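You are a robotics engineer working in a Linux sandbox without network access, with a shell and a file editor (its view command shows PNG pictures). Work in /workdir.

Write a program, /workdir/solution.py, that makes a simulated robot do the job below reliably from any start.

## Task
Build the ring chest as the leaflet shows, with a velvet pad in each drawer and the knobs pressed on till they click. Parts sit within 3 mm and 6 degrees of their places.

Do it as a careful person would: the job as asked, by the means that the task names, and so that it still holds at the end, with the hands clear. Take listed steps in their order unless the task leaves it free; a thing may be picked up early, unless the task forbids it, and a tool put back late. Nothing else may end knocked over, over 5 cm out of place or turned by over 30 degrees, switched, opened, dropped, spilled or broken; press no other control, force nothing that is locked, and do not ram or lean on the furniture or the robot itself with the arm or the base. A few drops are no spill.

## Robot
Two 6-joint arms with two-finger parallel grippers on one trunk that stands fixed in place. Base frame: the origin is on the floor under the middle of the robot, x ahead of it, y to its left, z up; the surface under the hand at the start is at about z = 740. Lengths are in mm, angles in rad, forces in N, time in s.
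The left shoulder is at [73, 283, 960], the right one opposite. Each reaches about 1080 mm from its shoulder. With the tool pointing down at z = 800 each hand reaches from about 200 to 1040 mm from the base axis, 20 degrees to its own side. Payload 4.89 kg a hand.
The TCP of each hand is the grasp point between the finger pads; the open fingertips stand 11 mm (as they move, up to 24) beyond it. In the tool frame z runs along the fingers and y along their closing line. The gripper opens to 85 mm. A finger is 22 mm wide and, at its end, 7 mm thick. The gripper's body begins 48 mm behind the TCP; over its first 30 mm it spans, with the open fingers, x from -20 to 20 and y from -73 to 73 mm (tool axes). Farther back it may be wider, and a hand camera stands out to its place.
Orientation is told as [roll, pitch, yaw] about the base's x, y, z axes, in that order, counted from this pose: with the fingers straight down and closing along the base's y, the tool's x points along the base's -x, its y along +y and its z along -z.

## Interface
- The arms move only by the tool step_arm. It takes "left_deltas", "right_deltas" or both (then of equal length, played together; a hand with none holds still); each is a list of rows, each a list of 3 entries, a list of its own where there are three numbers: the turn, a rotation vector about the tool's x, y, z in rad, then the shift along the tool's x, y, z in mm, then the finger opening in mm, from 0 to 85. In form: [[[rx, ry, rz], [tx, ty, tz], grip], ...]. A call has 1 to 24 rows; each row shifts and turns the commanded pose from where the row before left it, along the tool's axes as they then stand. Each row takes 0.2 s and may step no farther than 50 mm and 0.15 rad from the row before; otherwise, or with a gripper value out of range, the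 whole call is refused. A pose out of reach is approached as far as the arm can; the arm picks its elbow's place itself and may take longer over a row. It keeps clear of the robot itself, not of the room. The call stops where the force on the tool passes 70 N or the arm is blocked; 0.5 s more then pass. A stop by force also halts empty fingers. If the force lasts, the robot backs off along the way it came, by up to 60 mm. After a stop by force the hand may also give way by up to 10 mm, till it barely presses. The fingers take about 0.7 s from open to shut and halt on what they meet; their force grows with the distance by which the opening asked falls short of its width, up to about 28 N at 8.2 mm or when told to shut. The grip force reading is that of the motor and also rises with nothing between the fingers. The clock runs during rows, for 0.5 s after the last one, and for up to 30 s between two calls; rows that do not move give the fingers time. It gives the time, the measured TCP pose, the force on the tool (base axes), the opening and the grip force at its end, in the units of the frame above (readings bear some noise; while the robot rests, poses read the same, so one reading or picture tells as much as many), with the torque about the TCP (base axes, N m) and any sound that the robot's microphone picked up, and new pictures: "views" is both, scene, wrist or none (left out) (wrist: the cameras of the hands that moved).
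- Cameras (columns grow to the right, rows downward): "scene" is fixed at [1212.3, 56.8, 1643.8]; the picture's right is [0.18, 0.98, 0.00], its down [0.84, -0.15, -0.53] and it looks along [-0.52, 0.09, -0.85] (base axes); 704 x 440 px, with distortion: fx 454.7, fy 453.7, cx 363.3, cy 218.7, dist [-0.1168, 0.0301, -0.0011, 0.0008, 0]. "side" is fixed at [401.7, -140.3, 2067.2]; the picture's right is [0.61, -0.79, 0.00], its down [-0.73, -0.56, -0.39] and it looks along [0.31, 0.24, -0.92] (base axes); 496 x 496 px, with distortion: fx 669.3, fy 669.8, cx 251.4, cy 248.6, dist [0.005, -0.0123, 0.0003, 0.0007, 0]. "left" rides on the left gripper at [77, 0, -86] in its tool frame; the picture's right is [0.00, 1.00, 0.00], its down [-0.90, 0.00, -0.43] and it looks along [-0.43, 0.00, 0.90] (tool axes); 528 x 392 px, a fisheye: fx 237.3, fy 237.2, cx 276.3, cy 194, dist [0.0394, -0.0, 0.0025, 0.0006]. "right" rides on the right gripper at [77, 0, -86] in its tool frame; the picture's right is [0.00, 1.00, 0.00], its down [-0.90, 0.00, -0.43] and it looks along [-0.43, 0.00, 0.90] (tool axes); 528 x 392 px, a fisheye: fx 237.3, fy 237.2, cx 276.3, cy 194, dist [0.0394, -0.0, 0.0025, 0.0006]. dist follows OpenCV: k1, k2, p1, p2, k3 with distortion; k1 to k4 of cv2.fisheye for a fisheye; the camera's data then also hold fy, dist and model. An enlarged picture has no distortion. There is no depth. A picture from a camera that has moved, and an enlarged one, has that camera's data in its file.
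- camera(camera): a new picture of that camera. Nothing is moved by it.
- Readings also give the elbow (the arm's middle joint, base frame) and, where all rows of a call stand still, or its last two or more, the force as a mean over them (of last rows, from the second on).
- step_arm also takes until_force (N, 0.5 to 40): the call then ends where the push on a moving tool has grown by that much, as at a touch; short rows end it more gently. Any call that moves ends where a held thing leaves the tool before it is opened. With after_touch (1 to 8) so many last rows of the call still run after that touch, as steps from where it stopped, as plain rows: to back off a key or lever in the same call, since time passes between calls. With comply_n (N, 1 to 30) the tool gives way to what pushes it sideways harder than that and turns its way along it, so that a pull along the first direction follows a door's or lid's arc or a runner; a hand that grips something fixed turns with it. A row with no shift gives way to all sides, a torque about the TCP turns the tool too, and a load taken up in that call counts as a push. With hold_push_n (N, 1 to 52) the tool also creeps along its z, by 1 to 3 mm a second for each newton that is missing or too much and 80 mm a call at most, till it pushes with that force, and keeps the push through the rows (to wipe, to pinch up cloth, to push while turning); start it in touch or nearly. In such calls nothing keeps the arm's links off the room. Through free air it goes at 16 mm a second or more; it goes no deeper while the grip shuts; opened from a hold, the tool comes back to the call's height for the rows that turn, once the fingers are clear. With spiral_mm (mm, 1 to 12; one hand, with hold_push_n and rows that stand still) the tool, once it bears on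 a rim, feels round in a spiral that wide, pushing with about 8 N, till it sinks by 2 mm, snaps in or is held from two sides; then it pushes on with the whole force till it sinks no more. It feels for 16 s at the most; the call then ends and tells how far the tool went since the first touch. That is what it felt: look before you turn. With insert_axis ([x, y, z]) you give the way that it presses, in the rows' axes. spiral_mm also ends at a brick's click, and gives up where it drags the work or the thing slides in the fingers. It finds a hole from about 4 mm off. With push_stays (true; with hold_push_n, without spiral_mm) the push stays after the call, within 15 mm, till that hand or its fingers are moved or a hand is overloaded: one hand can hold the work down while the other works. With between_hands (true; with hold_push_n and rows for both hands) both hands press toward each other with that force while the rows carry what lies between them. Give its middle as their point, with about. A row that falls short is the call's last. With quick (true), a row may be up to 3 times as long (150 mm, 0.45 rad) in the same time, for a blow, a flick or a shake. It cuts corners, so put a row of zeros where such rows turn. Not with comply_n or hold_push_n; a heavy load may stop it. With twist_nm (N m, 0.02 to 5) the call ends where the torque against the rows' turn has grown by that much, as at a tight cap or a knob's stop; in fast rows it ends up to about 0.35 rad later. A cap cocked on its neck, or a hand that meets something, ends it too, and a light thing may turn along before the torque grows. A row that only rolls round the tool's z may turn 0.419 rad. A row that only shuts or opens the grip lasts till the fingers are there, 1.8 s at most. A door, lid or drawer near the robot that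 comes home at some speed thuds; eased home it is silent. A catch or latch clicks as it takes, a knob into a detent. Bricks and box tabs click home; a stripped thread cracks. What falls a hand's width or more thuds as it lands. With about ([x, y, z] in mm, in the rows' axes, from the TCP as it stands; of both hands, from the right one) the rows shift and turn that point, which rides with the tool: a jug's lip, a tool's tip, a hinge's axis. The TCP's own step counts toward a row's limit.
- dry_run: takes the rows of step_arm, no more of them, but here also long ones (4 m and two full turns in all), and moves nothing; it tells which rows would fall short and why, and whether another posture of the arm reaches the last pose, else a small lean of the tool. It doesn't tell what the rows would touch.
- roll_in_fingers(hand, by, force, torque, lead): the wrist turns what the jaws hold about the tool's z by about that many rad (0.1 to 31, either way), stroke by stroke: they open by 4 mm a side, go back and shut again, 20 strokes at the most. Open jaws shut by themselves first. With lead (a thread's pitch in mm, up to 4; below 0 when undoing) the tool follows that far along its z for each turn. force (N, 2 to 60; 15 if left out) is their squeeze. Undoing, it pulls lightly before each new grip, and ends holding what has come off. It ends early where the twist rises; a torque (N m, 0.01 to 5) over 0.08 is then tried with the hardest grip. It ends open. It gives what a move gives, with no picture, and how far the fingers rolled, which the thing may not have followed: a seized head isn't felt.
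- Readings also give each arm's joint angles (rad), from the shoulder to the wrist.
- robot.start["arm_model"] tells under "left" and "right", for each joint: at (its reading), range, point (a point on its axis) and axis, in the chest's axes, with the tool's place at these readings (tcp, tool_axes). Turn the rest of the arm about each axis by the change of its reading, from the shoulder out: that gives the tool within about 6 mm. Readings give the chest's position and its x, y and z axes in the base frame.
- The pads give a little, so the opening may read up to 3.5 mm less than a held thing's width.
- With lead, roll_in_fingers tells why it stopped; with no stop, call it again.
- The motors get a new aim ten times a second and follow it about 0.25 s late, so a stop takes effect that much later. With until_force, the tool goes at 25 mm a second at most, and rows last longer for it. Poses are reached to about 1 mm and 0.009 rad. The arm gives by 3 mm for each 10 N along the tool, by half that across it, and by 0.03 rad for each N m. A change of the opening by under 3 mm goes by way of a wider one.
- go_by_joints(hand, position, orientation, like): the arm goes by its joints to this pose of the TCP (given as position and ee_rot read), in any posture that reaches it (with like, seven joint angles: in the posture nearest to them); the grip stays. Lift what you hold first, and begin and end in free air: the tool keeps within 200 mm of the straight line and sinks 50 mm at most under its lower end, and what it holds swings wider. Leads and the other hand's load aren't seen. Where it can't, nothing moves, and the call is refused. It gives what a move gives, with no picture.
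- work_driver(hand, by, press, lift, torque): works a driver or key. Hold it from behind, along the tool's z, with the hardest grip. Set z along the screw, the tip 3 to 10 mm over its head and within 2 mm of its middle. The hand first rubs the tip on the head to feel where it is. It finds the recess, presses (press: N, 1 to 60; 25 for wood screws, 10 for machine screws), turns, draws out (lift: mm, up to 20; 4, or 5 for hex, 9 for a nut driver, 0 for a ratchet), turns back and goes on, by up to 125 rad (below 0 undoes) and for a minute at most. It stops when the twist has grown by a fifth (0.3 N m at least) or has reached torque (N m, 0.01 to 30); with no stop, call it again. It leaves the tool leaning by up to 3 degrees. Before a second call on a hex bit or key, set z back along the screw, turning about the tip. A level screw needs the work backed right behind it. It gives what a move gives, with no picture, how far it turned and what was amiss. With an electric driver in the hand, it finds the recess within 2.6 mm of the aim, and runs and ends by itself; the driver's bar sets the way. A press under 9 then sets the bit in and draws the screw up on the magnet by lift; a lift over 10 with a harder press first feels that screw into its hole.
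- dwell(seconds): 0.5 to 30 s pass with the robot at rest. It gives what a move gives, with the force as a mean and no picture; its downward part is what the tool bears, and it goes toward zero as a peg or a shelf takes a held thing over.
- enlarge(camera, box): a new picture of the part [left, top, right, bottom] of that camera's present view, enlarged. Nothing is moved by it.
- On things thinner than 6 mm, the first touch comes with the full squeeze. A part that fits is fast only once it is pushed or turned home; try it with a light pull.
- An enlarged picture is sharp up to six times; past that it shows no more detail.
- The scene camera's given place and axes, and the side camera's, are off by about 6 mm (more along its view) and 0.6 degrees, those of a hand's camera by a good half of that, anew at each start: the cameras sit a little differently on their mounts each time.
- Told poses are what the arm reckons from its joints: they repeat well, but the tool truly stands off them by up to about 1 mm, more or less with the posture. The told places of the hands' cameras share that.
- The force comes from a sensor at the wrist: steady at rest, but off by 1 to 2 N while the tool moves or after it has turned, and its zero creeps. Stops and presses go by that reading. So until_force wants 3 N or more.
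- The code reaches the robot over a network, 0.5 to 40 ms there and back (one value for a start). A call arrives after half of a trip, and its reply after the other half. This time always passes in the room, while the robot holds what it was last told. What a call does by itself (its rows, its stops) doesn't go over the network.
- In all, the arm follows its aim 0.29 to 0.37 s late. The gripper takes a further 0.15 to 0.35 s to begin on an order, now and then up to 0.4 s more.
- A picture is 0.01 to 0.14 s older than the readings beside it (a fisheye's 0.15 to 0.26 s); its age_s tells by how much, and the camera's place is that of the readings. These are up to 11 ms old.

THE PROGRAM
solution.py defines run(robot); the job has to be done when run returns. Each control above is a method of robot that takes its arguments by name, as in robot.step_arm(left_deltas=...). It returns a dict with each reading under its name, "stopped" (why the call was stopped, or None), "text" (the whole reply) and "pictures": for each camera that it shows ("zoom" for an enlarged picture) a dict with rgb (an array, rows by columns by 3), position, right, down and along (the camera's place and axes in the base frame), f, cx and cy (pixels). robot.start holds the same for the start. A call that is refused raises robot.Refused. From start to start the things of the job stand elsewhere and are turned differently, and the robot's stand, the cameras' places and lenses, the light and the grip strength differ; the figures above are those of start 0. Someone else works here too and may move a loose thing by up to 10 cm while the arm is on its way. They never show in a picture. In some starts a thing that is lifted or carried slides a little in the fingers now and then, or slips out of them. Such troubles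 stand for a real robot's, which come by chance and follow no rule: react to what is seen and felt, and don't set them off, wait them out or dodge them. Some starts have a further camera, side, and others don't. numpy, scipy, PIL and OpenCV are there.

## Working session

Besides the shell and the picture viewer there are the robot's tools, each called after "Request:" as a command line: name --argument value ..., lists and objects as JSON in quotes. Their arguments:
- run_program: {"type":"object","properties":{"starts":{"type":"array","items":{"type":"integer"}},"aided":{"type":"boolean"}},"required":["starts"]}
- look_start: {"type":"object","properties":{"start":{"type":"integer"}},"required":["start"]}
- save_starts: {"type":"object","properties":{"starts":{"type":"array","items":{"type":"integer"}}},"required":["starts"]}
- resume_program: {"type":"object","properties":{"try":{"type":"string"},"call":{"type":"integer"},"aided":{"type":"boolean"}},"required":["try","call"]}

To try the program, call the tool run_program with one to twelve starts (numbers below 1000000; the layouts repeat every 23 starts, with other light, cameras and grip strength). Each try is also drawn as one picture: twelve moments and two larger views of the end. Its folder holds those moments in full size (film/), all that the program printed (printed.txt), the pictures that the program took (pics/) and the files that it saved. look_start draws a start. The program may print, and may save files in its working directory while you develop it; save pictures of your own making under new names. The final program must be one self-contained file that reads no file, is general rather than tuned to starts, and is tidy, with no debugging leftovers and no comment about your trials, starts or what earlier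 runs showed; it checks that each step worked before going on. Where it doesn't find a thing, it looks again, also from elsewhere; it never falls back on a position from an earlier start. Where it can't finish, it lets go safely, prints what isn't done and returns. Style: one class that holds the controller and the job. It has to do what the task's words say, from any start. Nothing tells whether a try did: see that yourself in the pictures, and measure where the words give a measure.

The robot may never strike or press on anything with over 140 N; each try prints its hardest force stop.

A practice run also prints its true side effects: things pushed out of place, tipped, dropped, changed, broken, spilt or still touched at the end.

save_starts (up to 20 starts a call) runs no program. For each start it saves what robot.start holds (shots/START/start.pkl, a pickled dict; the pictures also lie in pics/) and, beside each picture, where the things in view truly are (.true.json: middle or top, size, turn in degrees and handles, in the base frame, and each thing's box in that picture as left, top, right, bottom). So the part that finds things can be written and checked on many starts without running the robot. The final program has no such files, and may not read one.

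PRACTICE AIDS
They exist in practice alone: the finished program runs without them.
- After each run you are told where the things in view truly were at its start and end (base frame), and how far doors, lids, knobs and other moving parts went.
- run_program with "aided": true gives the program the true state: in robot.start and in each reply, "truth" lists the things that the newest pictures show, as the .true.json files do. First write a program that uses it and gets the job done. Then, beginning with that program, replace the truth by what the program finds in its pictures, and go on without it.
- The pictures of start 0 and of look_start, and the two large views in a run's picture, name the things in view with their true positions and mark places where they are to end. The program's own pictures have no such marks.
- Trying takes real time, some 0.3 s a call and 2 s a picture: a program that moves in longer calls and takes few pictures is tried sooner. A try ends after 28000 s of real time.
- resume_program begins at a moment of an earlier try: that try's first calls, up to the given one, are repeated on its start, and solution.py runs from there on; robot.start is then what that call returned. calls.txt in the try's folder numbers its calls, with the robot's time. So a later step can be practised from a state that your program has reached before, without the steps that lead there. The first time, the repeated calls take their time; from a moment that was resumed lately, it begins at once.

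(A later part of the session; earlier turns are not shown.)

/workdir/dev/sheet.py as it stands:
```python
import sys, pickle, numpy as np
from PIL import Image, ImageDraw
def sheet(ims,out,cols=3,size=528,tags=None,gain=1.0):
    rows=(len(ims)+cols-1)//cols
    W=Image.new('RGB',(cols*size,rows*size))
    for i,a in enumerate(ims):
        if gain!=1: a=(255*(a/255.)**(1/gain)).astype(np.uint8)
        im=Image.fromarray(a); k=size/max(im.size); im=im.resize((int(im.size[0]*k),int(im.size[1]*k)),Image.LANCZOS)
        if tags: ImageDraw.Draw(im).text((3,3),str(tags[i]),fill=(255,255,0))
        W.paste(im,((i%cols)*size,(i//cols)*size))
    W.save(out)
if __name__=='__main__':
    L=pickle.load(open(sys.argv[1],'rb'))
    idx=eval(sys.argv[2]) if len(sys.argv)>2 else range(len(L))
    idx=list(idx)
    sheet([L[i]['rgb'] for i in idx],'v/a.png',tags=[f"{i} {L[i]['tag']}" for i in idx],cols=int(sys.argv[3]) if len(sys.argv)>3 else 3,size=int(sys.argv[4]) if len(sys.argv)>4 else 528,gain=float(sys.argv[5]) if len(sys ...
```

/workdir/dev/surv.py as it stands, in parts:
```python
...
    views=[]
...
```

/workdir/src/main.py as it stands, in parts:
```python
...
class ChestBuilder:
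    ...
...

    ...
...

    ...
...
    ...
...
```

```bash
        if colour not in self.shelved:
            self.arrange_case()
            hand = self.worker
            self.look_at_front(hand, 25)
            self.fetch(colour, DRAWER_GRIPS, lambda taker, grip: taker == hand)
            slot = SLOTS[colour] @ frame(z=0.7)
            self.travel(hand, self.carrying(hand, self.parts["case"] @ slot @ frame(-92)))
            view = self.look(hand, self.load(hand))
            self.check_held(hand, view)
            case = self.parts["case"]
            self.settle(hand, case @ slot @ frame(-82), -5 * case[:3, 0])
            ahead = frame(*case[:3, 0] * 47) @ self.aim[hand]
            self.move(hand, [ahead], pace=4, until_force=5)
            if norm(self.pose(hand)[:3, 3] - ahead[:3, 3]) > 4:
                self.move(hand, [frame(*case[:3, 0] * -60) @ ahead], pace=8)
                raise RuntimeError(f"the {colour} drawer met something on its way in")
            self.release(hand, WIDTHS["drawer"][1])
            self.shelved.append(colour)
            self.move(hand, [frame(*case[:3, 0] * -45, ) @ frame(z=15) @ self.aim[hand]])
            self.push_home(hand, colour, 35)
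        case, view = self.look_at_front(self.worker, 25)
        drawer = self.shelved_pose(colour, case, view)
        proud = -(inv(case @ SLOTS[colour]) @ drawer)[0, 3]
        if proud > 1.5:
            raise RuntimeError(f"the {colour} drawer stands out by {proud:.0f} mm")

    def push_home(self, hand, colour, proud):
        """Pushes the drawer's front with the fingertips, one on each side of the stud."""
        home = self.parts["case"] @ SLOTS[colour]
        touch = frame(-39 - 21.2, 0, 15 + 15.3, tilt=30)
        self.move(hand, [home @ frame(-proud - 14) @ touch], opening=22, rest=4)
        self.move(hand, [home @ frame(0.3) @ touch], pace=4, until_force=5)
        self.move(hand, [home @ frame(-30) @ touch])

    def mount_knob(self, colour):
        """Presses a knob on the drawer's stud while the other hand holds the case down."""
        self.arrange_case()
        hand = self.worker
        seat = SLOTS[colour] @ KNOB_SEAT
        self.fetch(self.nearest("knob", self.parts["case"]), GRIPS["knob"],
                   lambda taker, grip: taker == hand)
        self.travel(hand, self.carrying(hand, self.parts["case"] @ seat @ frame(24, 0, 18)))
        self.hold_case(OTHER[hand])
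        case = self.parts["case"]
        view = self.look(hand, case @ SLOTS[colour] @ block(-40, -39, -36, 36, -6, 34)[None], self.load(hand))
        case = self.locate("case", view, UPRIGHT)
        drawer = self.shelved_pose(colour, case, view)
        self.check_held(hand, self.look(hand, self.load(hand)))
        self.settle(hand, self.spun(hand, drawer @ KNOB_SEAT @ frame(z=8)), -4 * case[:3, 0])
        start = self.aim[hand]
        for depth in range(3, 20):
            reply = self.move(hand, [frame(*case[:3, 0] * depth) @ start], pace=2)
            print(depth, reply["text"][-200:] if "click" in reply["text"] else "", reply[hand + "_force"], (inv(drawer @ KNOB_SEAT) @ self.pose(hand) @ self.held[hand][1])[:3, 3].round(2))
            if reply["stopped"] or "click" in reply["text"] or norm(reply[hand + "_force"]) > 35:
                break
        self.move(hand, [frame(*case[:3, 0] * 8) @ start])
        self.release(hand, 26)
        self.move(hand, [frame(*case[:3, 0] * -25) @ self.aim[hand]])
        self.knobbed.append(colour)

    def spun(self, hand, knob):
        """The knob's pose, spun about its axis so that the hand holding it is level."""
        poses = knob @ frame(heading=np.arange(-30, 30, 0.25))
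        return poses[abs((poses @ inv(self.held[hand][1]))[:, 2, 1]).argmin()]

    # ------------------------------------------------------------------ the case

    def hold_pose(self, hand, case):
        """Where this hand can bear on the lid, or None."""
        lid = (case @ frame(z=LID_TOP))[:3, 3]
        reach = lid - self.base[hand]
        for tilt, turn in itertools.product((0, 12, 24), (0, 40, -40)):
            heading = np.degrees(np.arctan2(reach[1], reach[0])) + turn * SIDES[hand]
            pose = frame(*lid, heading) @ frame(z=11 * np.sin(np.radians(tilt)), tilt=tilt) @ frame(z=23.5)
            press = case @ SLOTS["pink"] @ KNOB_SEAT @ frame([0, 24], 0, [0, 18]) @ GRIPS["knob"][0]
            poses = frame(z=[-10, 25]) @ pose
            if (self.is_clear(hand, poses, 30, skip=["case"], alone=True) and
                    gap(self.body(hand, poses, 30), self.body(OTHER[hand], press, 15)) >= 20):
                return pose
        return None

    def hold_case(self, hand):
        pose = self.hold_pose(hand, self.parts["case"])
        if pose is None:
            raise RuntimeError("the second hand can't reach the case")
        self.travel(hand, frame(z=12) @ pose, 30)
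        self.holding_case = True
        if not self.move(hand, [frame(z=-4) @ pose], pace=3, until_force=4)["stopped"]:
            raise RuntimeError("the lid wasn't felt under the fingers")
        self.move(hand, [frame(z=-9) @ self.aim[hand]], pace=2)

    def is_workable(self, hand, case, margin):
        """Whether the hand could do the rest of the job with the case standing so."""
        forecourt = case @ block(-140, 45, -48, 48, 0, 110)
        if self.inland(apply(forecourt, CUBE)).min() < margin:
            return False
        others = self.obstacles(hand, ["case"], alone=True, table=False)
        if gap(forecourt, others) < margin:
            return False
        for slot in SLOTS.values():
            poses = np.concatenate([case @ slot @ frame([-95, -30]) @ DRAWER_GRIPS[0],
                                    case @ slot @ KNOB_SEAT @ frame([0, 24], 0, [0, 18]) @ GRIPS["knob"][0]])
            if not self.is_clear(hand, poses, 58, skip=["case"], alone=True, margin=margin, stretch=800 - margin):
                return False
        return (self.is_clear(hand, self.front_view(case, 25)[None], 85, skip=["case"], alone=True)
                and self.hold_pose(OTHER[hand], case) is not None)

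    def arrange_case(self):
        """Turns and shifts the case, if need be, so that both hands can work at it."""
        case = self.part("case")
        if self.worker is None:
            drawers = [self.parts[colour][1, 3] for colour in SLOTS if colour in self.parts]
            self.worker = "left" if sum(drawers) > 0 else "right"
        if self.is_workable(self.worker, case, MARGIN):
            return
        takers = [(hand, grip) for grip in GRIPS["case"] for hand in SIDES
                  if self.can_take(hand, "case", case, grip)]
        spots = self.spots(20)
        headings = SIDES[self.worker] * np.arange(-75, 16, 15)
        sites = frame(spots[:, :1], spots[:, 1:], case[2, 3], headings).reshape(-1, 4, 4)
        cost = norm(sites[:, :2, 3] - case[:2, 3], axis=1) + np.tile(abs(abs(headings) - 30), len(spots))
        for site in sites[np.argsort(cost)]:
            if self.is_workable(self.worker, site, 15) and self.leaves_room(site):
                for hand, grip in takers:
                    if self.can_take(hand, "case", site, grip):
                        self.pick(hand, "case", case, grip)
                        self.put_down(hand, site)
                        self.park(OTHER[self.worker])
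                        return
        raise RuntimeError("there is no place where both hands can work at the case")

    def leaves_room(self, site):
        """Whether every loose part can still be taken with the case at this site."""
        case, self.parts["case"] = self.parts["case"], site
        room = all(next(self.takers(name, pose, DRAWER_GRIPS if name in SLOTS else None), None)
                   for name, pose in self.parts.items() if name != "case")
        self.parts["case"] = case
        return room

    def front_view(self, case, tilt):
        return case @ frame(-215, 0, 175, tilt=tilt) @ frame(77, 0, -86)

    def look_at_front(self, hand, tilt):
        self.travel(hand, self.front_view(self.parts["case"], tilt), 85)
        view = self.look(hand, self.bulk("case"))
        return self.locate("case", view, UPRIGHT), view

    def shelved_pose(self, colour, case, view):
        home = case @ SLOTS[colour]
        inside = case @ block(-41.5, 44, -40, 40, 0, LID_TOP)[None]
        drawer, match = self.fit("drawer", home, [view], IN_SLOT, 1.5, swell(inside, -1), home)
        if match < 0.4:
            raise RuntimeError(f"the {colour} drawer isn't seen in its slot")
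        return drawer

    # ------------------------------------------------------------------ handling

    @staticmethod
    def kind(name):
        return "drawer" if name in SLOTS else name.split()[0]

    def part(self, name):
        if name not in self.parts:
            raise RuntimeError(f"the {name} {self.kind(name) * (name in SLOTS)} isn't to be seen")
        return self.parts[name]

    def nearest(self, kind, pose):
        names = [name for name in self.parts if self.kind(name) == kind]
        if not names:
            raise RuntimeError(f"no loose {kind} is to be seen")
        return min(names, key=lambda name: norm(self.parts[name][:3, 3] - pose[:3, 3]))

    def can_take(self, hand, name, pose, grip):
        grasp = pose @ grip
        poses = np.concatenate([grasp @ frame(z=[0, 20, 45, HOVER]), frame(z=[15]) @ grasp])
        return self.is_clear(hand, poses, WIDTHS[self.kind(name)][1], skip=[name], alone=True)

    def takers(self, name, pose, grips=None, suits=lambda hand, grip: True):
        """Yields each hand, pose of the part and grip by which it can be taken."""
        kind = self.kind(name)
        poses = pose @ frame(heading=SYMMETRY[kind])
        for grip, hand in itertools.product(grips or GRIPS[kind], SIDES):
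            if suits(hand, grip):
                strain = self.arm(hand, poses @ grip)[0]
                for turned in poses[np.argsort(strain)[:(strain < 1).sum()]]:
                    if self.can_take(hand, name, turned, grip):
                        yield hand, turned, grip

    def fetch(self, name, grips, suits):
        """Picks the part up in a way that suits, moving it nearer first if need be."""
        way = next(self.takers(name, self.part(name), grips, suits), None)
        if way is None:
            self.relay(name, grips, suits)
            way = next(self.takers(name, self.parts[name], grips, suits), None)
        if way is None:
            raise RuntimeError(f"the {name} can't be taken")
        self.pick(way[0], name, *way[1:])
        return way[0]

    def relay(self, name, grips, suits):
        """Sets the part down at the nearest free spot from which it can be taken as wanted."""
        pose = self.parts[name]
        firsts = list(self.takers(name, pose))
        if firsts:
            hand = firsts[0][0]
            for spot in self.resting_places(hand, name, pose):
                first = next((way for way in firsts if way[0] == hand and
                              self.can_take(hand, name, spot @ inv(pose) @ way[1], way[2])), None)
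                nearby = frame([15, 0, 0], [0, 15, -15]) @ spot
                if first and all(next(self.takers(name, near, grips, suits), None) for near in nearby):
                    self.pick(hand, name, *first[1:])
                    self.put_down(hand, spot @ inv(pose) @ first[1])
                    return
        raise RuntimeError(f"the {name} is out of reach")

    def resting_places(self, hand, name, pose):
        """Yields poses on the free table, the nearest first."""
        spots = self.spots(30)
        others = self.obstacles(hand, [name], alone=True, table=False)
        if self.worker and "case" in self.parts:
            others = np.concatenate([others, self.parts["case"] @ block(-150, 0, -50, 50, 0, 110)[None]])
        upright = frame(*-pose[:2, 3]) @ pose
        for x, y in spots[np.argsort(norm(spots - pose[:2, 3], axis=1))]:
            for heading in (0, 45, -45, 90, -90, 135, -135, 180):
                spot = frame(x, y, 0, heading) @ upright
                if gap(spot @ BULK[self.kind(name)], others) >= 20:
                    yield spot

    def pick(self, hand, name, pose, grip):
        kind = self.kind(name)
        width, opening = WIDTHS[kind]
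        self.park(OTHER[hand])
        self.parts[name] = pose
        self.travel(hand, pose @ grip @ frame(z=HOVER), opening)
        pose = self.locate(name, self.look(hand, self.bulk(name)))
        self.move(hand, [pose @ grip @ frame(z=25)], rest=0)
        self.insist(self.move(hand, [pose @ grip], pace=5, until_force=8))
        self.grip(hand, max(width - 10, 0))
        felt = self.reading[hand + "_gripper_width"]
        if not width - 4 < felt < width + 2:
            self.grip(hand, opening)
            self.move(hand, [self.aim[hand] @ frame(z=HOVER)])
            raise RuntimeError(f"the fingers closed to {felt:.0f} mm on the {name}")
        self.held[hand] = name, inv(grip)
        del self.parts[name]
        self.insist(self.move(hand, [frame(z=8) @ self.aim[hand]], pace=4))

    def put_down(self, hand, pose):
        name = self.held[hand][0]
        self.travel(hand, self.carrying(hand, frame(z=8) @ pose))
        self.move(hand, [self.carrying(hand, frame(z=-1) @ pose)], pace=2, until_force=4)
        self.release(hand, WIDTHS[self.kind(name)][1])
        self.parts[name] = pose
        self.move(hand, [self.aim[hand] @ frame(z=HOVER)])

    def release(self, hand, opening):
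        del self.held[hand]
        self.grip(hand, opening)

    def carrying(self, hand, pose):
        """The hand's pose that brings what it holds to this pose."""
        return pose @ inv(self.held[hand][1])

    def check_held(self, hand, view):
        """Measures how the part really sits in the fingers."""
        name, seat = self.held[hand]
        pose, match = self.fit(self.kind(name), view["pose"] @ seat, [view], IN_HAND, 3, pivot=view["pose"])
        if match < 0.4:
            raise RuntimeError(f"the {name} isn't seen in the fingers")
        self.held[hand] = name, inv(view["pose"]) @ pose

    def withdraw(self):
        """Sets down whatever is held and takes both hands away."""
        if self.holding_case:
            hand = OTHER[self.worker]
            self.move(hand, [frame(z=35) @ self.aim[hand]], pace=6)
            self.holding_case = False
            self.park(hand)
        for hand, (name, seat) in list(self.held.items()):
            self.release(hand, WIDTHS[self.kind(name)][1])
        for hand in SIDES:
            self.park(hand)

    # ------------------------------------------------------------------ moving

    def pose(self, hand):
        pose = np.eye(4)
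        pose[:3, :3] = Rotation.from_euler("xyz", self.reading[hand + "_ee_rot"]).as_matrix()
        pose[:3, 3] = self.reading[hand + "_position"]
        return pose

    def between(self, hand, start, end, pace, turn=7.0):
        """Poses on the straight way from start to end, turning the way the wrist allows."""
        ends = np.array([coordinates(start), coordinates(end)])
        reach = ends[:, :2] - self.base[hand][:2]
        azimuth = np.degrees(np.arctan2(reach[:, 1], reach[:, 0])) + 10 * SIDES[hand]
        ends[:, 3] = azimuth + (ends[:, 3] - azimuth + 180) % 360 - 180
        change = ends[1] - ends[0]
        count = int(max(norm(change[:3]) / pace, norm(change[3:]) / turn)) + 1
        return frame(*np.linspace(ends[0], ends[1], count + 1)[1:].T)

    def move(self, hand, corners, opening=None, pace=30.0, rest=2, **options):
        """Moves straight from corner to corner, by pace mm a row. Gives the last reply."""
        if opening is not None:
            self.opening[hand] = float(opening)
        poses = []
        for start, end in zip([self.aim[hand]] + corners, corners):
            poses += [start] * bool(poses) + list(self.between(hand, start, end, pace))
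        poses += [poses[-1] if poses else self.aim[hand]] * rest
        for first in range(0, len(poses), 24):
            rows = []
            for pose in poses[first:first + 24]:
                step = TOOL @ inv(self.aim[hand]) @ pose @ TOOL
                rows.append([turn_of(step).tolist(), step[:3, 3].tolist(), self.opening[hand]])
                self.aim[hand] = pose
            reply = self.step(hand, rows, options)
            if reply["stopped"]:
                self.aim[hand] = self.pose(hand)
                break
        if hand in self.held:
            name = self.held[hand][0]
            if reply[hand + "_gripper_width"] < WIDTHS[self.kind(name)][0] - 6:
                del self.held[hand]
                raise RuntimeError(f"the {name} slipped out of the fingers")
        return reply

    def step(self, hand, rows, options):
        aim = self.aim[hand]
        try:
            self.aim[hand] = self.pose(hand)
            reply = self.robot.step_arm(**{hand + "_deltas": rows}, **options)
        finally:
            pass
        self.aim[hand] = aim
        self.reading.update(reply)
        return reply

    def grip(self, hand, opening):
        self.move(hand, [], opening, rest=1)

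    @staticmethod
    def insist(reply):
        if reply["stopped"]:
            raise RuntimeError(f"a move was stopped: {reply['stopped']}")

    def settle(self, hand, goal, back):
        """Brings the held part to the goal. Each try comes from back, as the joints stick."""
        aim = self.carrying(hand, goal)
        for _ in range(5):
            self.insist(self.move(hand, [frame(*back) @ aim, aim], pace=5, rest=4))
            error = goal @ inv(self.pose(hand) @ self.held[hand][1])
            miss = (error @ goal - goal)[:3, 3]
            if norm(np.cross(miss, unit(np.array(back)))) < 0.2 and norm(turn_of(error)) < 0.005:
                break
            aim = error @ aim

    def park(self, hand):
        home = frame(600, 540 * SIDES[hand], 1030)
        if norm(self.aim[hand][:3, 3] - home[:3, 3]) > 10:
            self.travel(hand, home, 85)

    def travel(self, hand, goal, opening=None, over=()):
        """Goes to the goal by the first way that is clear."""
        start = self.aim[hand]
        width = max(self.reading[hand + "_gripper_width"], opening or 0)
        for corners, low in self.routes(hand, start, goal):
            legs = list(zip([start] + corners, corners))
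            if all(self.is_clear(hand, self.between(hand, a, b, 12), width, shadow=low, over=over)
                   for a, b in legs[len(legs) // 2:] + legs[:len(legs) // 2]):
                self.insist(self.move(hand, corners, opening, 20 if hand in self.held else 40, rest=3))
                if norm(self.pose(hand)[:3, 3] - goal[:3, 3]) > 5:
                    self.aim[hand] = self.pose(hand)
                    raise RuntimeError(f"the {hand} hand fell short of its goal")
                return
        raise RuntimeError(f"there is no clear way for the {hand} hand")

    def routes(self, hand, start, goal):
        """Yields lists of corners, and whether that way keeps a load over the bare table.

        A load is carried low and as it stood, and is turned and raised near its goal.
        """
        def at(pose, place):
            return frame(*(place - pose[:2, 3])) @ pose

        if hand in self.held:
            spots = np.vstack([goal[:2, 3], start[:2, 3], self.spots(35)])
            cost = norm(spots - start[:2, 3], axis=1) + 2 * norm(spots - goal[:2, 3], axis=1)
            for spot in spots[np.argsort(cost)[:150]]:
                yield [at(start, spot), at(goal, spot), goal], True
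        else:
            yield [goal], False
        for rise, pull in itertools.product((60, 90, 130, 170, 230, 290), (0, 70, 150)):
            corners = []
            for pose in (start, goal):
                above = frame(z=max(self.level[hand] + rise - pose[2, 3], 0)) @ pose
                inward = unit(self.base[hand][:2] - pose[:2, 3])
                corners.append(at(above, pose[:2, 3] + pull * inward))
            yield corners + [goal], False

    # ------------------------------------------------------------------ room

    def arm(self, hand, poses, stretch=806.0):
        """For each pose of the hand: the arm's strain (1 at a limit), and its links' blocks."""
        side, base, up = SIDES[hand], self.base[hand], poses[:, :3, 2]
        wrist = poses[:, :3, 3] + 242.1 * up
        reach = (wrist - base)[:, :2]
        azimuth = (np.arctan2(reach[:, 1], reach[:, 0])
                   + np.arcsin(side * 134 / np.maximum(norm(reach, axis=1), 134)))
        across = np.stack([-np.sin(azimuth), np.cos(azimuth), 0 * azimuth], 1)
        link = unit(np.cross(across, up))
        knuckle = wrist - 100 * link
        cuff = knuckle + side * 134 * across
        span = norm(cuff - base, axis=1, keepdims=True)
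        along = np.minimum((425 ** 2 - 392.2 ** 2 + span ** 2) / (2 * span), 425)
        way = (cuff - base) / span
        elbow = base + along * way + np.sqrt(425 ** 2 - along ** 2) * np.cross(way, across)
        spin = np.arccos(np.clip((link * poses[:, :3, 0]).sum(1), -1, 1))
        strain = np.max([span[:, 0] / stretch, spin / 2.85, abs((across * up).sum(1)) / 0.85], 0)
        links = []
        for a, b, side_way in ((elbow, cuff, across), (cuff, knuckle, link),
                               (knuckle, wrist, across), (wrist, wrist - 90 * up, link)):
            axis = unit(b - a)
            columns = [(b - a) / 2 + 52 * axis, 42 * side_way, 42 * np.cross(axis, side_way), (a + b) / 2]
            box = np.tile(np.eye(4), (len(poses), 1, 1))
            box[:, :3] = np.stack(columns, 2)
            links.append(box)
        return strain, np.stack(links, 1)

    @staticmethod
    def gripper(opening):
        """The gripper's blocks; the last is its camera."""
        half = opening / 2
        tip = -np.interp(opening, [18, 40, 58, 70, 85], [24, 22.6, 19.2, 16, 11])
        palm = max(66, half + 32)
        blocks = []
        for s in (-1, 1):
            blocks += [block(-11, 11, s * half, s * (half + 7), tip, tip + 38),
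                       block(-8, 8, s * half, s * (half + 13.5), tip + 6, tip + 43),
                       block(-20, 20, s * (half - 4), s * (half + 32), tip + 43, 48)]
        return np.array(blocks + [block(-20, 20, -palm, palm, 48, 100), block(28, 57, -18, 18, 83, 122),
                                  block(-102, -36, -15, 15, 82, 128)])

    def body(self, hand, poses, opening):
        return np.concatenate([poses[:, None] @ self.gripper(opening), self.arm(hand, poses)[1]], 1)

    def bulk(self, name):
        """The blocks of a part where it stands; the case's take in its studs and knobs."""
        blocks = [BULK[self.kind(name)]]
        if name == "case":
            blocks += [SLOTS[colour] @ BULK["drawer"][1:] for colour in self.shelved]
            blocks += [SLOTS[colour] @ KNOB_SEAT @ BULK["knob"] for colour in self.knobbed]
        return self.parts[name] @ np.concatenate(blocks)

    def load(self, hand):
        name, seat = self.held[hand]
        return self.pose(hand) @ seat @ BULK[self.kind(name)]

    def obstacles(self, hand, skip=(), alone=False, table=True):
        blocks = [self.leaflet] + [self.bulk(name) for name in self.parts if name not in skip]
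        if table:
            blocks.append(block(0, 2000, -2000, 2000, 0, self.level[hand] - MARGIN)[None])
        if not alone:
            blocks.append(swell(self.body(OTHER[hand], self.aim[OTHER[hand]][None], 30), 10))
        return np.concatenate(blocks)

    def is_clear(self, hand, poses, opening, skip=(), alone=False, margin=MARGIN, stretch=806.0,
                 shadow=False, over=()):
        """Whether the hand reaches these poses and touches nothing there.

        With shadow, what it holds must also be over bare table, or over the parts in over.
        """
        if self.arm(hand, poses, stretch)[0].max() >= 1:
            return False
        blocks = self.body(hand, poses, opening)
        if hand in self.held and not alone:
            name, seat = self.held[hand]
            load = poses[:, None] @ seat @ BULK[self.kind(name)]
            blocks = np.concatenate([blocks, load], 1)
            if shadow:
                below = self.obstacles(hand, over, alone=True, table=False)
                load = load.copy()
                load[..., 2, 3] = self.level[hand] + 5
                if gap(load, below) < margin or self.inland(load[:, 0, :2, 3]).min() < 10:
                    return False
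        if alone:
            return gap(blocks, self.obstacles(hand, skip, alone)) >= min(margin, MARGIN)
        return gap(blocks, self.obstacles(hand, skip, alone)) >= margin - 2

    def inland(self, points):
        """How far the points lie inside the rim of the table that was seen."""
        return -(points[:, :2] @ self.table[:, :2].T + self.table[:, 2]).max(1)

    def spots(self, spacing):
        grid = np.mgrid[500:1050:spacing, -600:600:spacing].reshape(2, -1).T.astype(float)
        return grid[self.inland(grid) > 55]

    # ------------------------------------------------------------------ seeing

    def look(self, hand, *blocks):
        """An enlarged picture of these blocks, or a wide one of the table."""
        pose = self.pose(hand)
        box = [141, 8, 411, 291]
        if blocks:
            lens = self.robot.start["pictures"][hand]
            corners = apply(swell(np.concatenate(blocks), 7), CUBE).reshape(-1, 3)
            rays = apply(inv(pose @ self.mount[hand]), corners)
            flat = rays[:, :2] / rays[:, 2:]
            window = np.array([[x, y] for x in (flat[:, 0].min(), flat[:, 0].max())
                               for y in (flat[:, 1].min(), flat[:, 1].max())])
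            angle = np.arctan(norm(window, axis=1, keepdims=True))
            pixels = unit(window) * angle * (1 + 0.04 * angle ** 2) * lens["f"] + [lens["cx"], lens["cy"]]
            pixels = np.clip(pixels, 0, lens["rgb"].shape[1::-1])
            box = [*np.floor(pixels.min(0)), *np.ceil(pixels.max(0))]
        picture = self.robot.enlarge(camera=hand, box=[int(edge) for edge in box])["pictures"]["zoom"]
        screens = swell(pose @ self.gripper(self.reading[hand + "_gripper_width"])[:-1], 1.5)
        return dict(picture, hand=hand, pose=pose, screens=screens)

    def camera(self, view):
        return view["pose"] @ self.mount[view["hand"]]

    def project(self, view, points):
        rays = apply(inv(self.camera(view)), np.reshape(points, (-1, 3)))
        pixels = view["f"] * rays[:, :2] / np.maximum(rays[:, 2:], 1) + [view["cx"], view["cy"]]
        return pixels.reshape(np.shape(points)[:-1] + (2,))

    def sample(self, view, image, points, outside=0.0):
        """The image's values where these points are seen."""
        column, row = np.moveaxis(self.project(view, points).round().astype(int), -1, 0)
        inside = (column >= 0) & (column < image.shape[1]) & (row >= 0) & (row < image.shape[0])
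        return np.where(inside, image[row * inside, column * inside], outside)

    def cover(self, view, blocks):
        """Marks the pixels of these blocks as explained."""
        for corners in apply(np.reshape(blocks, (-1, 4, 4)), CUBE):
            outline = cv2.convexHull(self.project(view, corners).clip(-1e4, 1e4).round().astype(np.int32))
            cv2.fillConvexPoly(view["open"], outline, 0)

    def survey(self):
        """Finds the table, the leaflet and every loose part; looks from more places for any missing."""
        wanted = {"case": 1, **{colour: 1 for colour in SLOTS if colour not in self.shelved},
                  "pad": len(SLOTS) - len(self.lined), "knob": len(SLOTS) - len(self.knobbed)}
        views = []
        for stands in ({"left": [(790, 190, 8), (790, 430, 8)], "right": [(790, -40, 8), (790, -280, 8)]},
                       {"left": [(680, 120, 0), (850, 300, 0), (780, 560, 0)],
                        "right": [(680, -60, 0), (850, -180, 0), (780, -480, 0)]}):
            for hand in SIDES:
                self.park(OTHER[hand])
                for x, y, tilt in stands[hand]:
                    self.travel(hand, frame(x, y, 1030 if tilt else 990, tilt=tilt), 85)
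                    views.append(self.look(hand))
            self.interpret(views, wanted)
            if len(self.parts) == sum(wanted.values()):
                break

    def interpret(self, views, wanted):
        for view in views:
            self.classify(view)
        self.find_table(views)
        self.find_leaflet(views)
        self.parts = {}
        for colour, count in wanted.items():
            self.find_parts(views, colour, count)

    def classify(self, view):
        """Sorts the pixels by their colour against the table's."""
        smooth = cv2.GaussianBlur(view["rgb"].astype(np.float32), (0, 0), 0.8) + 4
        shade = np.log(smooth / np.median(smooth[::4, ::4].reshape(-1, 3), 0))
        red, blue, light = shade[..., 0] - shade[..., 1], shade[..., 2] - shade[..., 1], shade.mean(2)
        view["light"] = light
        view["colours"] = colours = {
            "case": (blue > 0.18) & (blue - red > 0.25),
            "green": (red < -0.11) & (blue < 0.06),
            "cream": (red - blue > 0.07) & (blue < -0.04) & (blue > -0.3) & (red < 0.16) & (light > -0.8),
            "pink": (red > 0.15) & (blue > -0.07),
            "pad": (light < -0.55) & (abs(red) < 0.15) & (abs(blue - 0.05) < 0.15),
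            "knob": (blue < -0.25) & (red > -0.05)}
        view["solid"] = np.any([*colours.values(), light < -0.7], 0)
        view["open"] = np.ones(light.shape, np.uint8)
        self.cover(view, swell(view["screens"][:-1], 1))

    def find_table(self, views):
        grid = np.mgrid[450:1100:10, -700:700:10, 0:1].transpose(1, 2, 3, 0)[:, :, 0].astype(float)
        bare = np.any([self.sample(view, ~view["solid"], grid + [0, 0, self.level[view["hand"]]])
                       for view in views], 0).astype(np.uint8)
        _, labels, sizes, _ = cv2.connectedComponentsWithStats(cv2.erode(bare, np.ones((2, 2))))
        self.table = ConvexHull(grid[labels == 1 + sizes[1:, cv2.CC_STAT_AREA].argmax(), :2]).equations

    def find_leaflet(self, views):
        """Finds the leaflet by its foot: a long straight step from the table to white paper."""
        grid = np.mgrid[900:1250:3, -700:700:10, 0:1].transpose(1, 2, 3, 0)[:, :, 0].astype(float)
        best = 0.3, None
        for heading in range(-30, 31):
            turned = frame(1075, 0, 0, heading) @ frame(-1075)
            step = 0
            for view in views:
                light = np.where(view["solid"], np.nan, view["light"])
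                seen = self.sample(view, light, apply(turned, grid) + [0, 0, self.level[view["hand"]]], np.nan)
                step = np.fmax(step, np.clip((seen[3:] - seen[:-3] - 0.08) / 0.15, 0, 1))
            score = cv2.blur(step, (43, 1), borderType=cv2.BORDER_CONSTANT)
            if score.max() > best[0]:
                x, y, _ = grid[np.unravel_index(score.argmax(), score.shape)]
                best = score.max(), turned @ frame(x, y, min(self.level.values()))
        if best[1] is not None:
            self.leaflet = best[1] @ frame(tilt=-30) @ block(-5, 150, -235, 235, -10, 330)[None]
        for view in views:
            self.cover(view, self.leaflet)

    def find_parts(self, views, colour, count):
        """Finds the parts of one colour by laying their shape over the pictures."""
        kind = self.kind(colour)
        points = self.edges[kind]["points"]
        middle = (points.min(0) + points.max(0)) / 2
        radius = norm(points - middle, axis=1).max()
        inner = (points[::len(points) // 70] - middle) * (1 - 2 / radius) + middle
        headings = {"case": range(0, 90, 8), "knob": [0]}.get(kind, range(-90, 90, 9))
        spacing = 1.5 if kind == "knob" else 4.0
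        circle = lathe((radius + 4, 0))[::3]
        found = []
        for view in views if count else []:
            camera, level = self.camera(view), self.level[view["hand"]]
            own = view["colours"][colour] & (view["open"] > 0)
            rows, columns = np.nonzero(own)
            rays = np.c_[(columns - view["cx"]) / view["f"], (rows - view["cy"]) / view["f"],
                         np.ones(len(rows))] @ camera[:3, :3].T
            seeds = camera[:3, 3] + rays * (level + middle[2] - camera[2, 3]) / rays[:, 2:]
            seeds = np.unique((seeds / spacing).round(), axis=0) * spacing
            seeds = seeds[self.inland(seeds) > -20]
            around = self.sample(view, view["colours"][colour], seeds[:, None] + circle * 1.3).mean(1)
            seeds, around = seeds[around < 0.4], around[around < 0.4]
            if len(seeds):
                poses = frame(seeds[:, :1], seeds[:, 1:2], level, headings)
                evidence = np.where(view["open"], 0.6 * view["solid"] + 0.4 * own, 0.55)
                score = self.sample(view, evidence, apply(poses, inner), 0.55).mean(2) - 0.2 * around[:, None]
                found += [(row.max(), view, choices[row.argmax()])
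                          for row, choices in zip(score, poses) if row.max() > 0.7]
        taken = []
        for score, view, pose in sorted(found, key=lambda item: -item[0]):
            if len(taken) < count and all(norm(pose[:2, 3] - other[:2, 3]) > 1.2 * radius for other in taken):
                name = f"{kind} {len(taken)}" if kind in ("pad", "knob") else colour
                taken.append(pose)
                self.parts[name] = self.oriented(kind, pose, view)
                self.scores[name] = score
                for each in views:
                    self.cover(each, swell(self.bulk(name), 4))

    def oriented(self, kind, pose, view):
        """Refines a rough find. The case's front is where the longer line of its label is."""
        if kind == "case":
            letters = np.mgrid[-4:5, 14:24, 0:1].reshape(3, -1).T
            letters = np.vstack([letters, letters * [1, -1, 1]]) + [0, 0, LID_TOP]
            poses = pose @ frame(heading=[0, 90, 180, 270])
            poses = np.array([self.fit(kind, each, [view], ON_TABLE, 5)[0] for each in poses])
            front, back = (self.sample(view, view["light"], apply(poses, letters + [x, 0, 0])).mean(1)
                           for x in (-10.5, 6))
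            return poses[(front - back).argmax()]
        return self.fit(kind, pose, [view], ON_TABLE, 4)[0]

    def calibrate(self):
        """Finds how each camera really sits, and the table's height, from views round one part."""
        for hand in sorted(set(SIDES) - self.calibrated):
            self.park(OTHER[hand])
            names = sorted((name for name in self.parts if self.kind(name) in ("pad", "drawer")),
                           key=lambda name: norm(self.parts[name][:3, 3] - self.base[hand]) + 200 * (name == "cream"))
            for name in names:
                middle = self.parts[name][:3, 3] + [0, 0, 12]
                reach = middle - self.base[hand]
                heading = np.degrees(np.arctan2(reach[1], reach[0])) + np.array([-70, 0, 70, 0])
                stands = frame(*middle, heading, np.array([10, 32, 10, -12])) @ frame(0, 0, 90)
                if self.is_clear(hand, stands, 85, margin=15):
                    break
            else:
                raise RuntimeError(f"the {hand} hand has no part to look at")
            views = []
            for stand in stands:
                self.travel(hand, stand, 85)
                views.append(self.look(hand, swell(self.bulk(name), 8)))
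            mount = self.mount[hand]
            pose, match = self.fit(self.kind(name), self.parts[name], views, ON_TABLE + [0, 0, 0, 0, 0, 10],
                                   9, self.screens(name), calibrating=True)
            if match < 0.4:
                self.mount[hand] = mount
                raise RuntimeError(f"the {hand} camera's views don't agree")
            self.level[hand] = pose[2, 3]
            self.calibrated.add(hand)
            if len(self.calibrated) == len(SIDES):
                self.survey()

    def screens(self, name):
        """The blocks of everything that may hide this part."""
        blocks = [self.leaflet] + [self.bulk(other) for other in self.parts if other != name]
        blocks += [self.load(hand) for hand in self.held]
        if name == "case":
            blocks += [self.parts[name] @ SLOTS[colour] @ BULK["drawer"] for colour in self.shelved]
            blocks += [self.parts[name] @ SLOTS[colour] @ KNOB_SEAT @ BULK["knob"] for colour in self.knobbed]
        if name in self.lined:
            blocks.append(self.parts[name] @ PAD_SEAT @ BULK["pad"])
        return swell(np.concatenate(blocks), 1.5)

    def locate(self, name, view, freedom=ON_TABLE):
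        """Measures a standing part's pose in a close view."""
        guess = self.parts[name].copy()
        guess[2, 3] = self.level[view["hand"]]
        pose, match = self.fit(self.kind(name), guess, [view], freedom, 4, self.screens(name))
        if match < 0.4:
            raise RuntimeError(f"the {name} isn't where it was seen")
        self.parts[name] = pose
        return pose

    @staticmethod
    def edge_model(solids):
        """Points along the edges of convex solids, with the faces that meet there."""
        rows, planes = [], []
        for number, corners in enumerate(solids):
            hull = ConvexHull(corners)
            planes.append(np.unique(hull.equations.round(5), axis=0))
            for face, neighbours in enumerate(hull.neighbors):
                for opposite, neighbour in enumerate(neighbours):
                    normals = hull.equations[[face, neighbour], :3]
                    a, b = corners[np.delete(hull.simplices[face], opposite)]
                    if neighbour < face or normals[0] @ normals[1] > 0.9999:
                        continue
                    if len(corners) == 24 and norm(b - a) < 2.5:
                        continue
                    count = max(1, int(norm(b - a) / 1.5))
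                    rows += [(a + (b - a) * (k + 0.5) / count, unit(b - a), normals, number) for k in range(count)]
        points, tangents, normals, owners = map(np.array, zip(*rows))
        return dict(points=points, tangents=tangents, normals=normals, owners=owners, planes=planes)

    def visible_edges(self, kind, pose, view, screens, outline_only):
        """The points and tangents of the edges that a view shows of a part so placed."""
        model = self.edges[kind]
        eye = self.camera(view)[:3, 3]
        points, normals = model["points"], model["normals"]
        rays = unit(apply(inv(pose), eye[None]) - points)
        facing = (normals @ rays[:, :, None])[..., 0] > 0
        outline = facing[:, 0] != facing[:, 1]
        sharp = (normals[:, 0] * normals[:, 1]).sum(1) < 0.95
        keep = np.nonzero(outline if outline_only else outline | (sharp & facing[:, 0]))[0]
        for number, planes in enumerate(model["planes"]):
            slope = rays[keep] @ planes[:, :3].T + 1e-12
            distance = -(points[keep] @ planes[:, :3].T + planes[:, 3] - 0.05) / slope
            enter = np.where(slope < 0, distance, -np.inf).max(1)
            leave = np.where(slope > 0, distance, np.inf).min(1)
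            keep = keep[(enter >= leave) | (leave < 0.3) | (model["owners"][keep] == number)]
        placed = apply(pose, points[keep])
        shown = ~hidden(eye, placed, np.concatenate([view["screens"], np.reshape(screens, (-1, 4, 4))]))
        shown &= placed[:, 2] > self.level[view["hand"]] + 1.2
        pixels = self.project(view, placed)
        shown &= ((pixels > 4) & (pixels < np.array(view["rgb"].shape[1::-1]) - 5)).all(1)
        return placed[shown], model["tangents"][keep][shown] @ pose[:3, :3].T, outline[keep][shown]

    def match_edges(self, view, points, tangents, reach):
        """Looks across each edge for a step in the picture, up to reach mm away.

        Gives the edges' normals, the steps' offsets along them and the reach, in pixels,
        and the steps' weights.
        """
        pixels = self.project(view, points)
        along = unit(self.project(view, points + 0.1 * tangents) - pixels)
        normals = along[:, ::-1] * [-1, 1]
        reach = max(1.5, reach * view["f"] / norm(points.mean(0) - self.camera(view)[:3, 3]))
        blur = np.clip(reach / 8, 0.8, 2.5)
        image = cv2.GaussianBlur(view["rgb"].astype(np.float32), (0, 0), blur)
        offsets = np.arange(-reach - 1, reach + 1.1, 0.5)
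        profile = 0
        for shift in range(-2, 3):
            places = (pixels + shift * along)[:, None] + offsets[:, None] * normals[:, None]
            profile += cv2.remap(image, places.astype(np.float32), None, cv2.INTER_LINEAR,
                                 borderMode=cv2.BORDER_REPLICATE) / 5
        slope = norm(profile[:, 2:] - profile[:, :-2], axis=2) * blur
        offsets, before, peak, after = offsets[2:-2], slope[:, :-2], slope[:, 1:-1], slope[:, 2:]
        merit = peak * ((peak > before) & (peak >= after)) * np.exp(-0.5 * (offsets / (0.6 * reach)) ** 2)
        best = np.arange(len(points)), merit.argmax(1)
        bend = np.minimum(before[best] - 2 * peak[best] + after[best], -1e-6)
        offset = offsets[best[1]] + np.clip(0.25 * (before[best] - after[best]) / bend, -0.5, 0.5)
        weight = np.where(merit[best] > 0, np.clip((peak[best] - 1.5) / 12, 0, 1), 0)
        return normals, offset, reach, weight

    def fit(self, kind, pose, views, freedom, reach, screens=(), pivot=None, calibrating=False):
        """Fits a part's edges to the views, from up to reach mm away.

        The freedom is counted in the pivot's axes. When calibrating, the camera's mount is
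        fitted too. Gives the pose and the share of its outline found in the worst view.
        """
        pivot = frame(*pose[:3, 3]) if pivot is None else pivot
        hand = views[0]["hand"]
        prior = np.r_[freedom, np.array([0.015] * 3 + [5] * 3) * (1 if calibrating else 1e-5)] ** -2.0
        moved = np.zeros(12)
        for span in [reach, *np.geomspace(reach, 0.25, 7)]:
            slopes, offsets, weights, widths, matches = [], [], [], [], []
            for view in views:
                points, tangents, outline = self.visible_edges(kind, pose, view, screens, span > 0.9)
                if outline.sum() < 12:
                    return pose, 0.0
                normals, offset, width, weight = self.match_edges(view, points, tangents, span)
                camera = self.camera(view)
                rays = apply(inv(camera), points)
                push = np.c_[normals, -(normals * rays[:, :2]).sum(1) / rays[:, 2]] * view["f"] / rays[:, 2:]
                pull = push @ camera[:3, :3].T @ pivot[:3, :3]
                slopes.append(np.c_[np.cross(apply(inv(pivot), points), pull), pull, np.cross(push, rays), -push])
                offsets.append(offset)
                weights.append(weight)
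                widths.append(np.full(len(points), width / 4))
                matches.append(np.mean(((weight > 0.1) & (abs(offset) < 0.8 * width))[outline]))
            slopes, offsets, weights, widths = map(np.concatenate, (slopes, offsets, weights, widths))
            change = np.zeros(12)
            for easing in (4, 2, 1, 1, 1, 1):
                trust = weights / (1 + ((offsets - slopes @ change) / (widths * easing)) ** 2) / (1 + widths)
                change = np.linalg.solve(slopes.T * trust @ slopes + np.diag(prior),
                                         slopes.T * trust @ offsets - prior * moved)
            moved += change
            pose = pivot @ twist(change[:6]) @ inv(pivot) @ pose
            if calibrating:
                self.mount[hand] = self.mount[hand] @ twist(change[6:])
        return pose, min(matches)


def run(robot):
    ChestBuilder(robot).run()
E
cat > dev/surv.py <<'E'
import sys,pickle,time; sys.path[:0]=['src','dev']
from main import *
from col import truth
np.set_printoptions(precision=1,suppress=True,linewidth=160)
class R:
    Refused=ValueError
def load(s,run='010'):
    r=R(); r.start=pickle.load(open(f'shots/{s}/start.pkl','rb')); b=ChestBuilder(r); b.scores={}
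    views=[]
    for p in pickle.load(open(f'runs/{run}_start{s}/log.pkl','rb')):
        b.reading.update(p['state']); h=p['cam']; pose=b.pose(h)
        views.append(dict(p,hand=h,pose=pose,screens=swell(pose@b.gripper(85)[:-1],1.5)))
    return b,views
if __name__=='__main__':
  for s,run in [(s,'010') for s in (7,*range(12,23))]+[(s,'009') for s in range(12)]:
    b,views=load(s,run); t=time.time()
    b.interpret(views,dict(case=1,green=1,cream=1,pink=1,pad=3,knob=3)); o=f'{s} {time.time()-t:.1f}s n={len(b.parts)} '
    T=truth(s)
    for n,p in b.parts.items():
        c=coordinates(p); t=min((t for t in T if b.kind(n) in t['name'].split()[-1]),key=lambda t:norm(c[:2]-t['centre'][:2]))
        e=c[:2]-t['centre'][:2]; a=(c[3]-t['yaw']-90+180)%360-180
        if b.kind(n)=='pad': a=(a+90)%180-90
        o+=f"{n[0]}:{b.scores[n]:.2f},{norm(e):.0f}"+(f",{a:.0f} " if n[0]!='k' else ' ')
    L=b.leaflet[0]; print(o, apply(L,np.array([[-1,0,-1.]]))[0], round(np.degrees(np.arctan2(L[1,0],L[0,0]))))
E
python3 dev/surv.py
```

```text
7 2.4s n=10 c:0.92,5,0 g:0.99,5,0 c:0.90,6,-0 p:1.00,8,0 p:1.00,3,-0 p:0.95,3,-0 p:0.94,1,1 k:1.00,4 k:1.00,5 k:1.00,9  [1019.1  141.   733.8] -1
12 1.8s n=10 c:0.87,2,1 g:0.92,8,0 c:0.85,7,1 p:0.94,8,0 p:1.00,2,-0 p:0.93,3,0 p:0.93,2,0 k:1.00,2 k:1.00,2 k:1.00,2  [1046.7  180.   733.8] 0
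13 3.3s n=10 c:0.94,12,-106 g:0.94,2,-0 c:0.92,3,-0 p:0.95,5,-1 p:1.00,5,0 p:0.96,3,0 p:0.94,2,0 k:1.00,3 k:1.00,2 k:1.00,3  [1014.9   66.   733.8] 4
14 1.7s n=10 c:0.93,15,69 g:0.97,6,-0 c:0.82,12,-6 p:0.97,8,0 p:0.99,5,-0 p:0.96,6,-0 p:0.96,3,1 k:1.00,5 k:1.00,6 k:1.00,5  [1063.5  219.8  733.8] 5
15 1.9s n=10 c:0.92,12,113 g:0.93,4,-0 c:0.86,6,-7 p:0.97,1,-0 p:0.99,5,-1 p:0.99,8,-0 p:0.97,9,-1 k:1.00,9 k:1.00,9 k:1.00,10  [1032.5  -13.   733.8] 4
16 1.8s n=10 c:0.93,21,95 g:1.00,2,1 c:0.95,4,4 p:1.00,4,0 p:1.00,7,-1 p:1.00,1,0 p:0.99,8,-1 k:1.00,8 k:1.00,7 k:1.00,7  [1029.2   58.8  733.8] -10
17 1.9s n=10 c:0.89,6,1 g:0.96,5,-1 c:0.94,5,0 p:1.00,6,-0 p:0.99,8,0 p:0.99,8,0 p:0.90,5,0 k:1.00,4 k:1.00,8 k:1.00,5  [1043.7   -1.1  733.8] 2
18 1.7s n=10 c:0.93,3,0 g:0.96,3,0 c:0.84,4,3 p:0.97,4,0 p:1.00,4,-1 p:1.00,3,-0 p:0.96,3,-1 k:1.00,2 k:1.00,4 k:1.00,4  [1022.1  140.9  733.8] -1
19 1.6s n=10 c:0.89,2,-0 g:0.92,3,-0 c:0.79,7,0 p:0.89,2,1 p:0.99,3,0 p:0.93,5,-0 p:0.92,5,-0 k:1.00,5 k:1.00,3 k:1.00,8  [1021.   274.9  733.8] 9
20 1.8s n=10 c:0.92,2,-1 g:0.97,8,-0 c:0.80,15,-79 p:1.00,5,0 p:1.00,4,-1 p:1.00,4,-0 p:1.00,5,0 k:1.00,1 k:1.00,2 k:1.00,6  [1021.6  -77.3  733.8] -3
21 1.7s n=10 c:0.90,9,-12 g:0.97,4,-0 c:0.91,2,-0 p:0.99,3,-0 p:1.00,4,-0 p:0.99,4,-0 p:0.99,3,-0 k:1.00,3 k:1.00,4 k:1.00,4  [1059.8  149.4  733.8] 3
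22 2.0s n=10 c:0.88,7,1 g:0.92,9,0 c:0.79,10,-0 p:0.97,5,0 p:1.00,0,-0 p:0.96,3,-0 p:0.90,4,-1 k:1.00,6 k:1.00,4 k:1.00,4  [1040.9  157.3  733.8] -9
0 2.4s n=10 c:0.94,13,62 g:0.96,6,1 c:0.83,19,77 p:0.94,9,0 p:0.96,5,0 p:0.94,6,0 p:0.93,4,-0 k:1.00,6 k:1.00,6 k:1.00,4  [1000.2  227.4  733.8] -5
1 2.4s n=10 c:0.91,5,0 g:0.96,6,-1 c:0.90,5,-1 p:0.97,3,-2 p:0.97,4,-0 p:0.96,2,-0 p:0.93,3,-1 k:1.00,4 k:1.00,4 k:1.00,4  [1025.5  153.4  733.8] 11
2 1.9s n=10 c:0.87,25,74 g:0.96,4,-0 c:0.79,10,1 p:0.99,7,0 p:0.94,1,1 p:0.93,2,-0 p:0.93,3,0 k:1.00,2 k:1.00,5 k:1.00,2  [1032.4  288.7  733.8] -8
3 2.7s n=10 c:0.92,7,12 g:0.99,8,-1 c:0.86,10,82 p:0.96,8,0 p:0.96,2,0 p:0.90,5,0 p:0.89,6,0 k:1.00,4 k:1.00,5 k:1.00,5  [1034.2  255.7  733.8] -6
4 2.3s n=10 c:0.89,2,-0 g:0.92,11,-0 c:0.86,7,2 p:0.94,6,-0 p:0.97,6,0 p:0.96,2,-0 p:0.94,3,-1 k:1.00,3 k:1.00,3 k:1.00,1  [981.1  89.2 733.8] 7
5 3.7s n=10 c:0.90,14,-109 g:0.96,4,-0 c:0.83,8,-1 p:0.97,8,-1 p:0.94,3,-1 p:0.90,6,-1 p:0.86,5,-1 k:1.00,4 k:1.00,4 k:0.99,3  [1055.7  -30.   733.8] 0
6 4.0s n=9 c:0.89,23,-99 g:0.89,816,-40 p:1.00,5,-0 p:0.97,246,13 p:0.97,273,-55 p:0.96,335,2 k:1.00,6 k:1.00,5 k:0.99,4  [1079.5  171.   733.8] -8
7 2.7s n=10 c:0.93,8,162 g:1.00,3,-0 c:0.90,6,-0 p:1.00,11,-2 p:0.96,3,-0 p:0.92,4,1 p:0.89,4,0 k:1.00,4 k:0.99,3 k:0.98,7  [1019.1  141.   733.8] -1
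8 2.1s n=10 c:0.93,3,0 g:0.96,10,-1 c:0.82,10,-5 p:0.96,4,0 p:1.00,2,0 p:0.94,4,0 p:0.90,3,-0 k:1.00,3 k:1.00,6 k:0.99,2  [1033.3  153.3  733.8] -4
9 2.3s n=10 c:0.96,2,-1 g:1.00,1,-0 c:0.92,4,-0 p:0.97,3,0 p:0.97,5,-0 p:0.94,1,-0 p:0.88,1,0 k:1.00,6 k:1.00,5 k:0.96,2  [1053.3  118.8  733.8] 4
10 2.4s n=10 c:0.85,20,-1 g:1.00,2,0 c:0.90,7,-5 p:0.99,7,-0 p:0.96,4,-1 p:0.94,1,-0 p:0.90,6,-0 k:1.00,7 k:1.00,1 k:1.00,3  [1014.1   12.1  733.8] -2
11 2.5s n=10 c:0.89,6,-25 g:0.99,2,-2 c:0.84,3,-4 p:0.99,1,-1 p:0.97,3,0 p:0.97,287,1 p:0.97,315,39 k:1.00,5 k:1.00,4 k:1.00,9  [1004.7  260.   733.8] 0
```

```bash
cd /workdir; cat > dev/show.py <<'E'
import sys; sys.path[:0]=['src','dev']
from surv import *
from sheet import sheet
COL=dict(case=(0,0,255),green=(0,200,0),cream=(255,255,150),pink=(255,120,160),pad=(120,0,120),knob=(255,160,0))
def classes(v):
    im=np.full(v['rgb'].shape,200,np.uint8); im[v['solid']]=60
    for k,m in v['colours'].items(): im[m]=COL[k]
    return im
def draw(b,v,kind,pose,im=None,screens=(),up=1,col=(255,0,0)):
    if im is None: im=cv2.resize((255*(v['rgb']/255.)**.75).astype(np.uint8),None,fx=up,fy=up,interpolation=cv2.INTER_CUBIC)
    P=b.visible_edges(kind,pose,v,screens,False)[0]
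    for u in ((b.project(v,P)+.5)*up-.5).round().astype(int): cv2.circle(im,tuple(map(int,u)),0 if up<3 else 1,col,-1)
    return im
if __name__=='__main__':
  ims=[]
  for a in sys.argv[1:]:
    run,s,idx=a.split(':'); b,views=load(int(s),run); b.interpret(views,dict(case=1,green=1,cream=1,pink=1,pad=3,knob=3))
    for i in idx:
        v=views[int(i)]; im=v['rgb'].copy()
        for n,p in b.parts.items(): draw(b,v,b.kind(n),p,im)
        ims+=[im,classes(v)]
  sheet(ims,'v/a.png',4,450)
E
python3 dev/show.py 009:6:01 009:11:1 010:20:2 010:16:2 010:14:0
```

```text
(no output)
```

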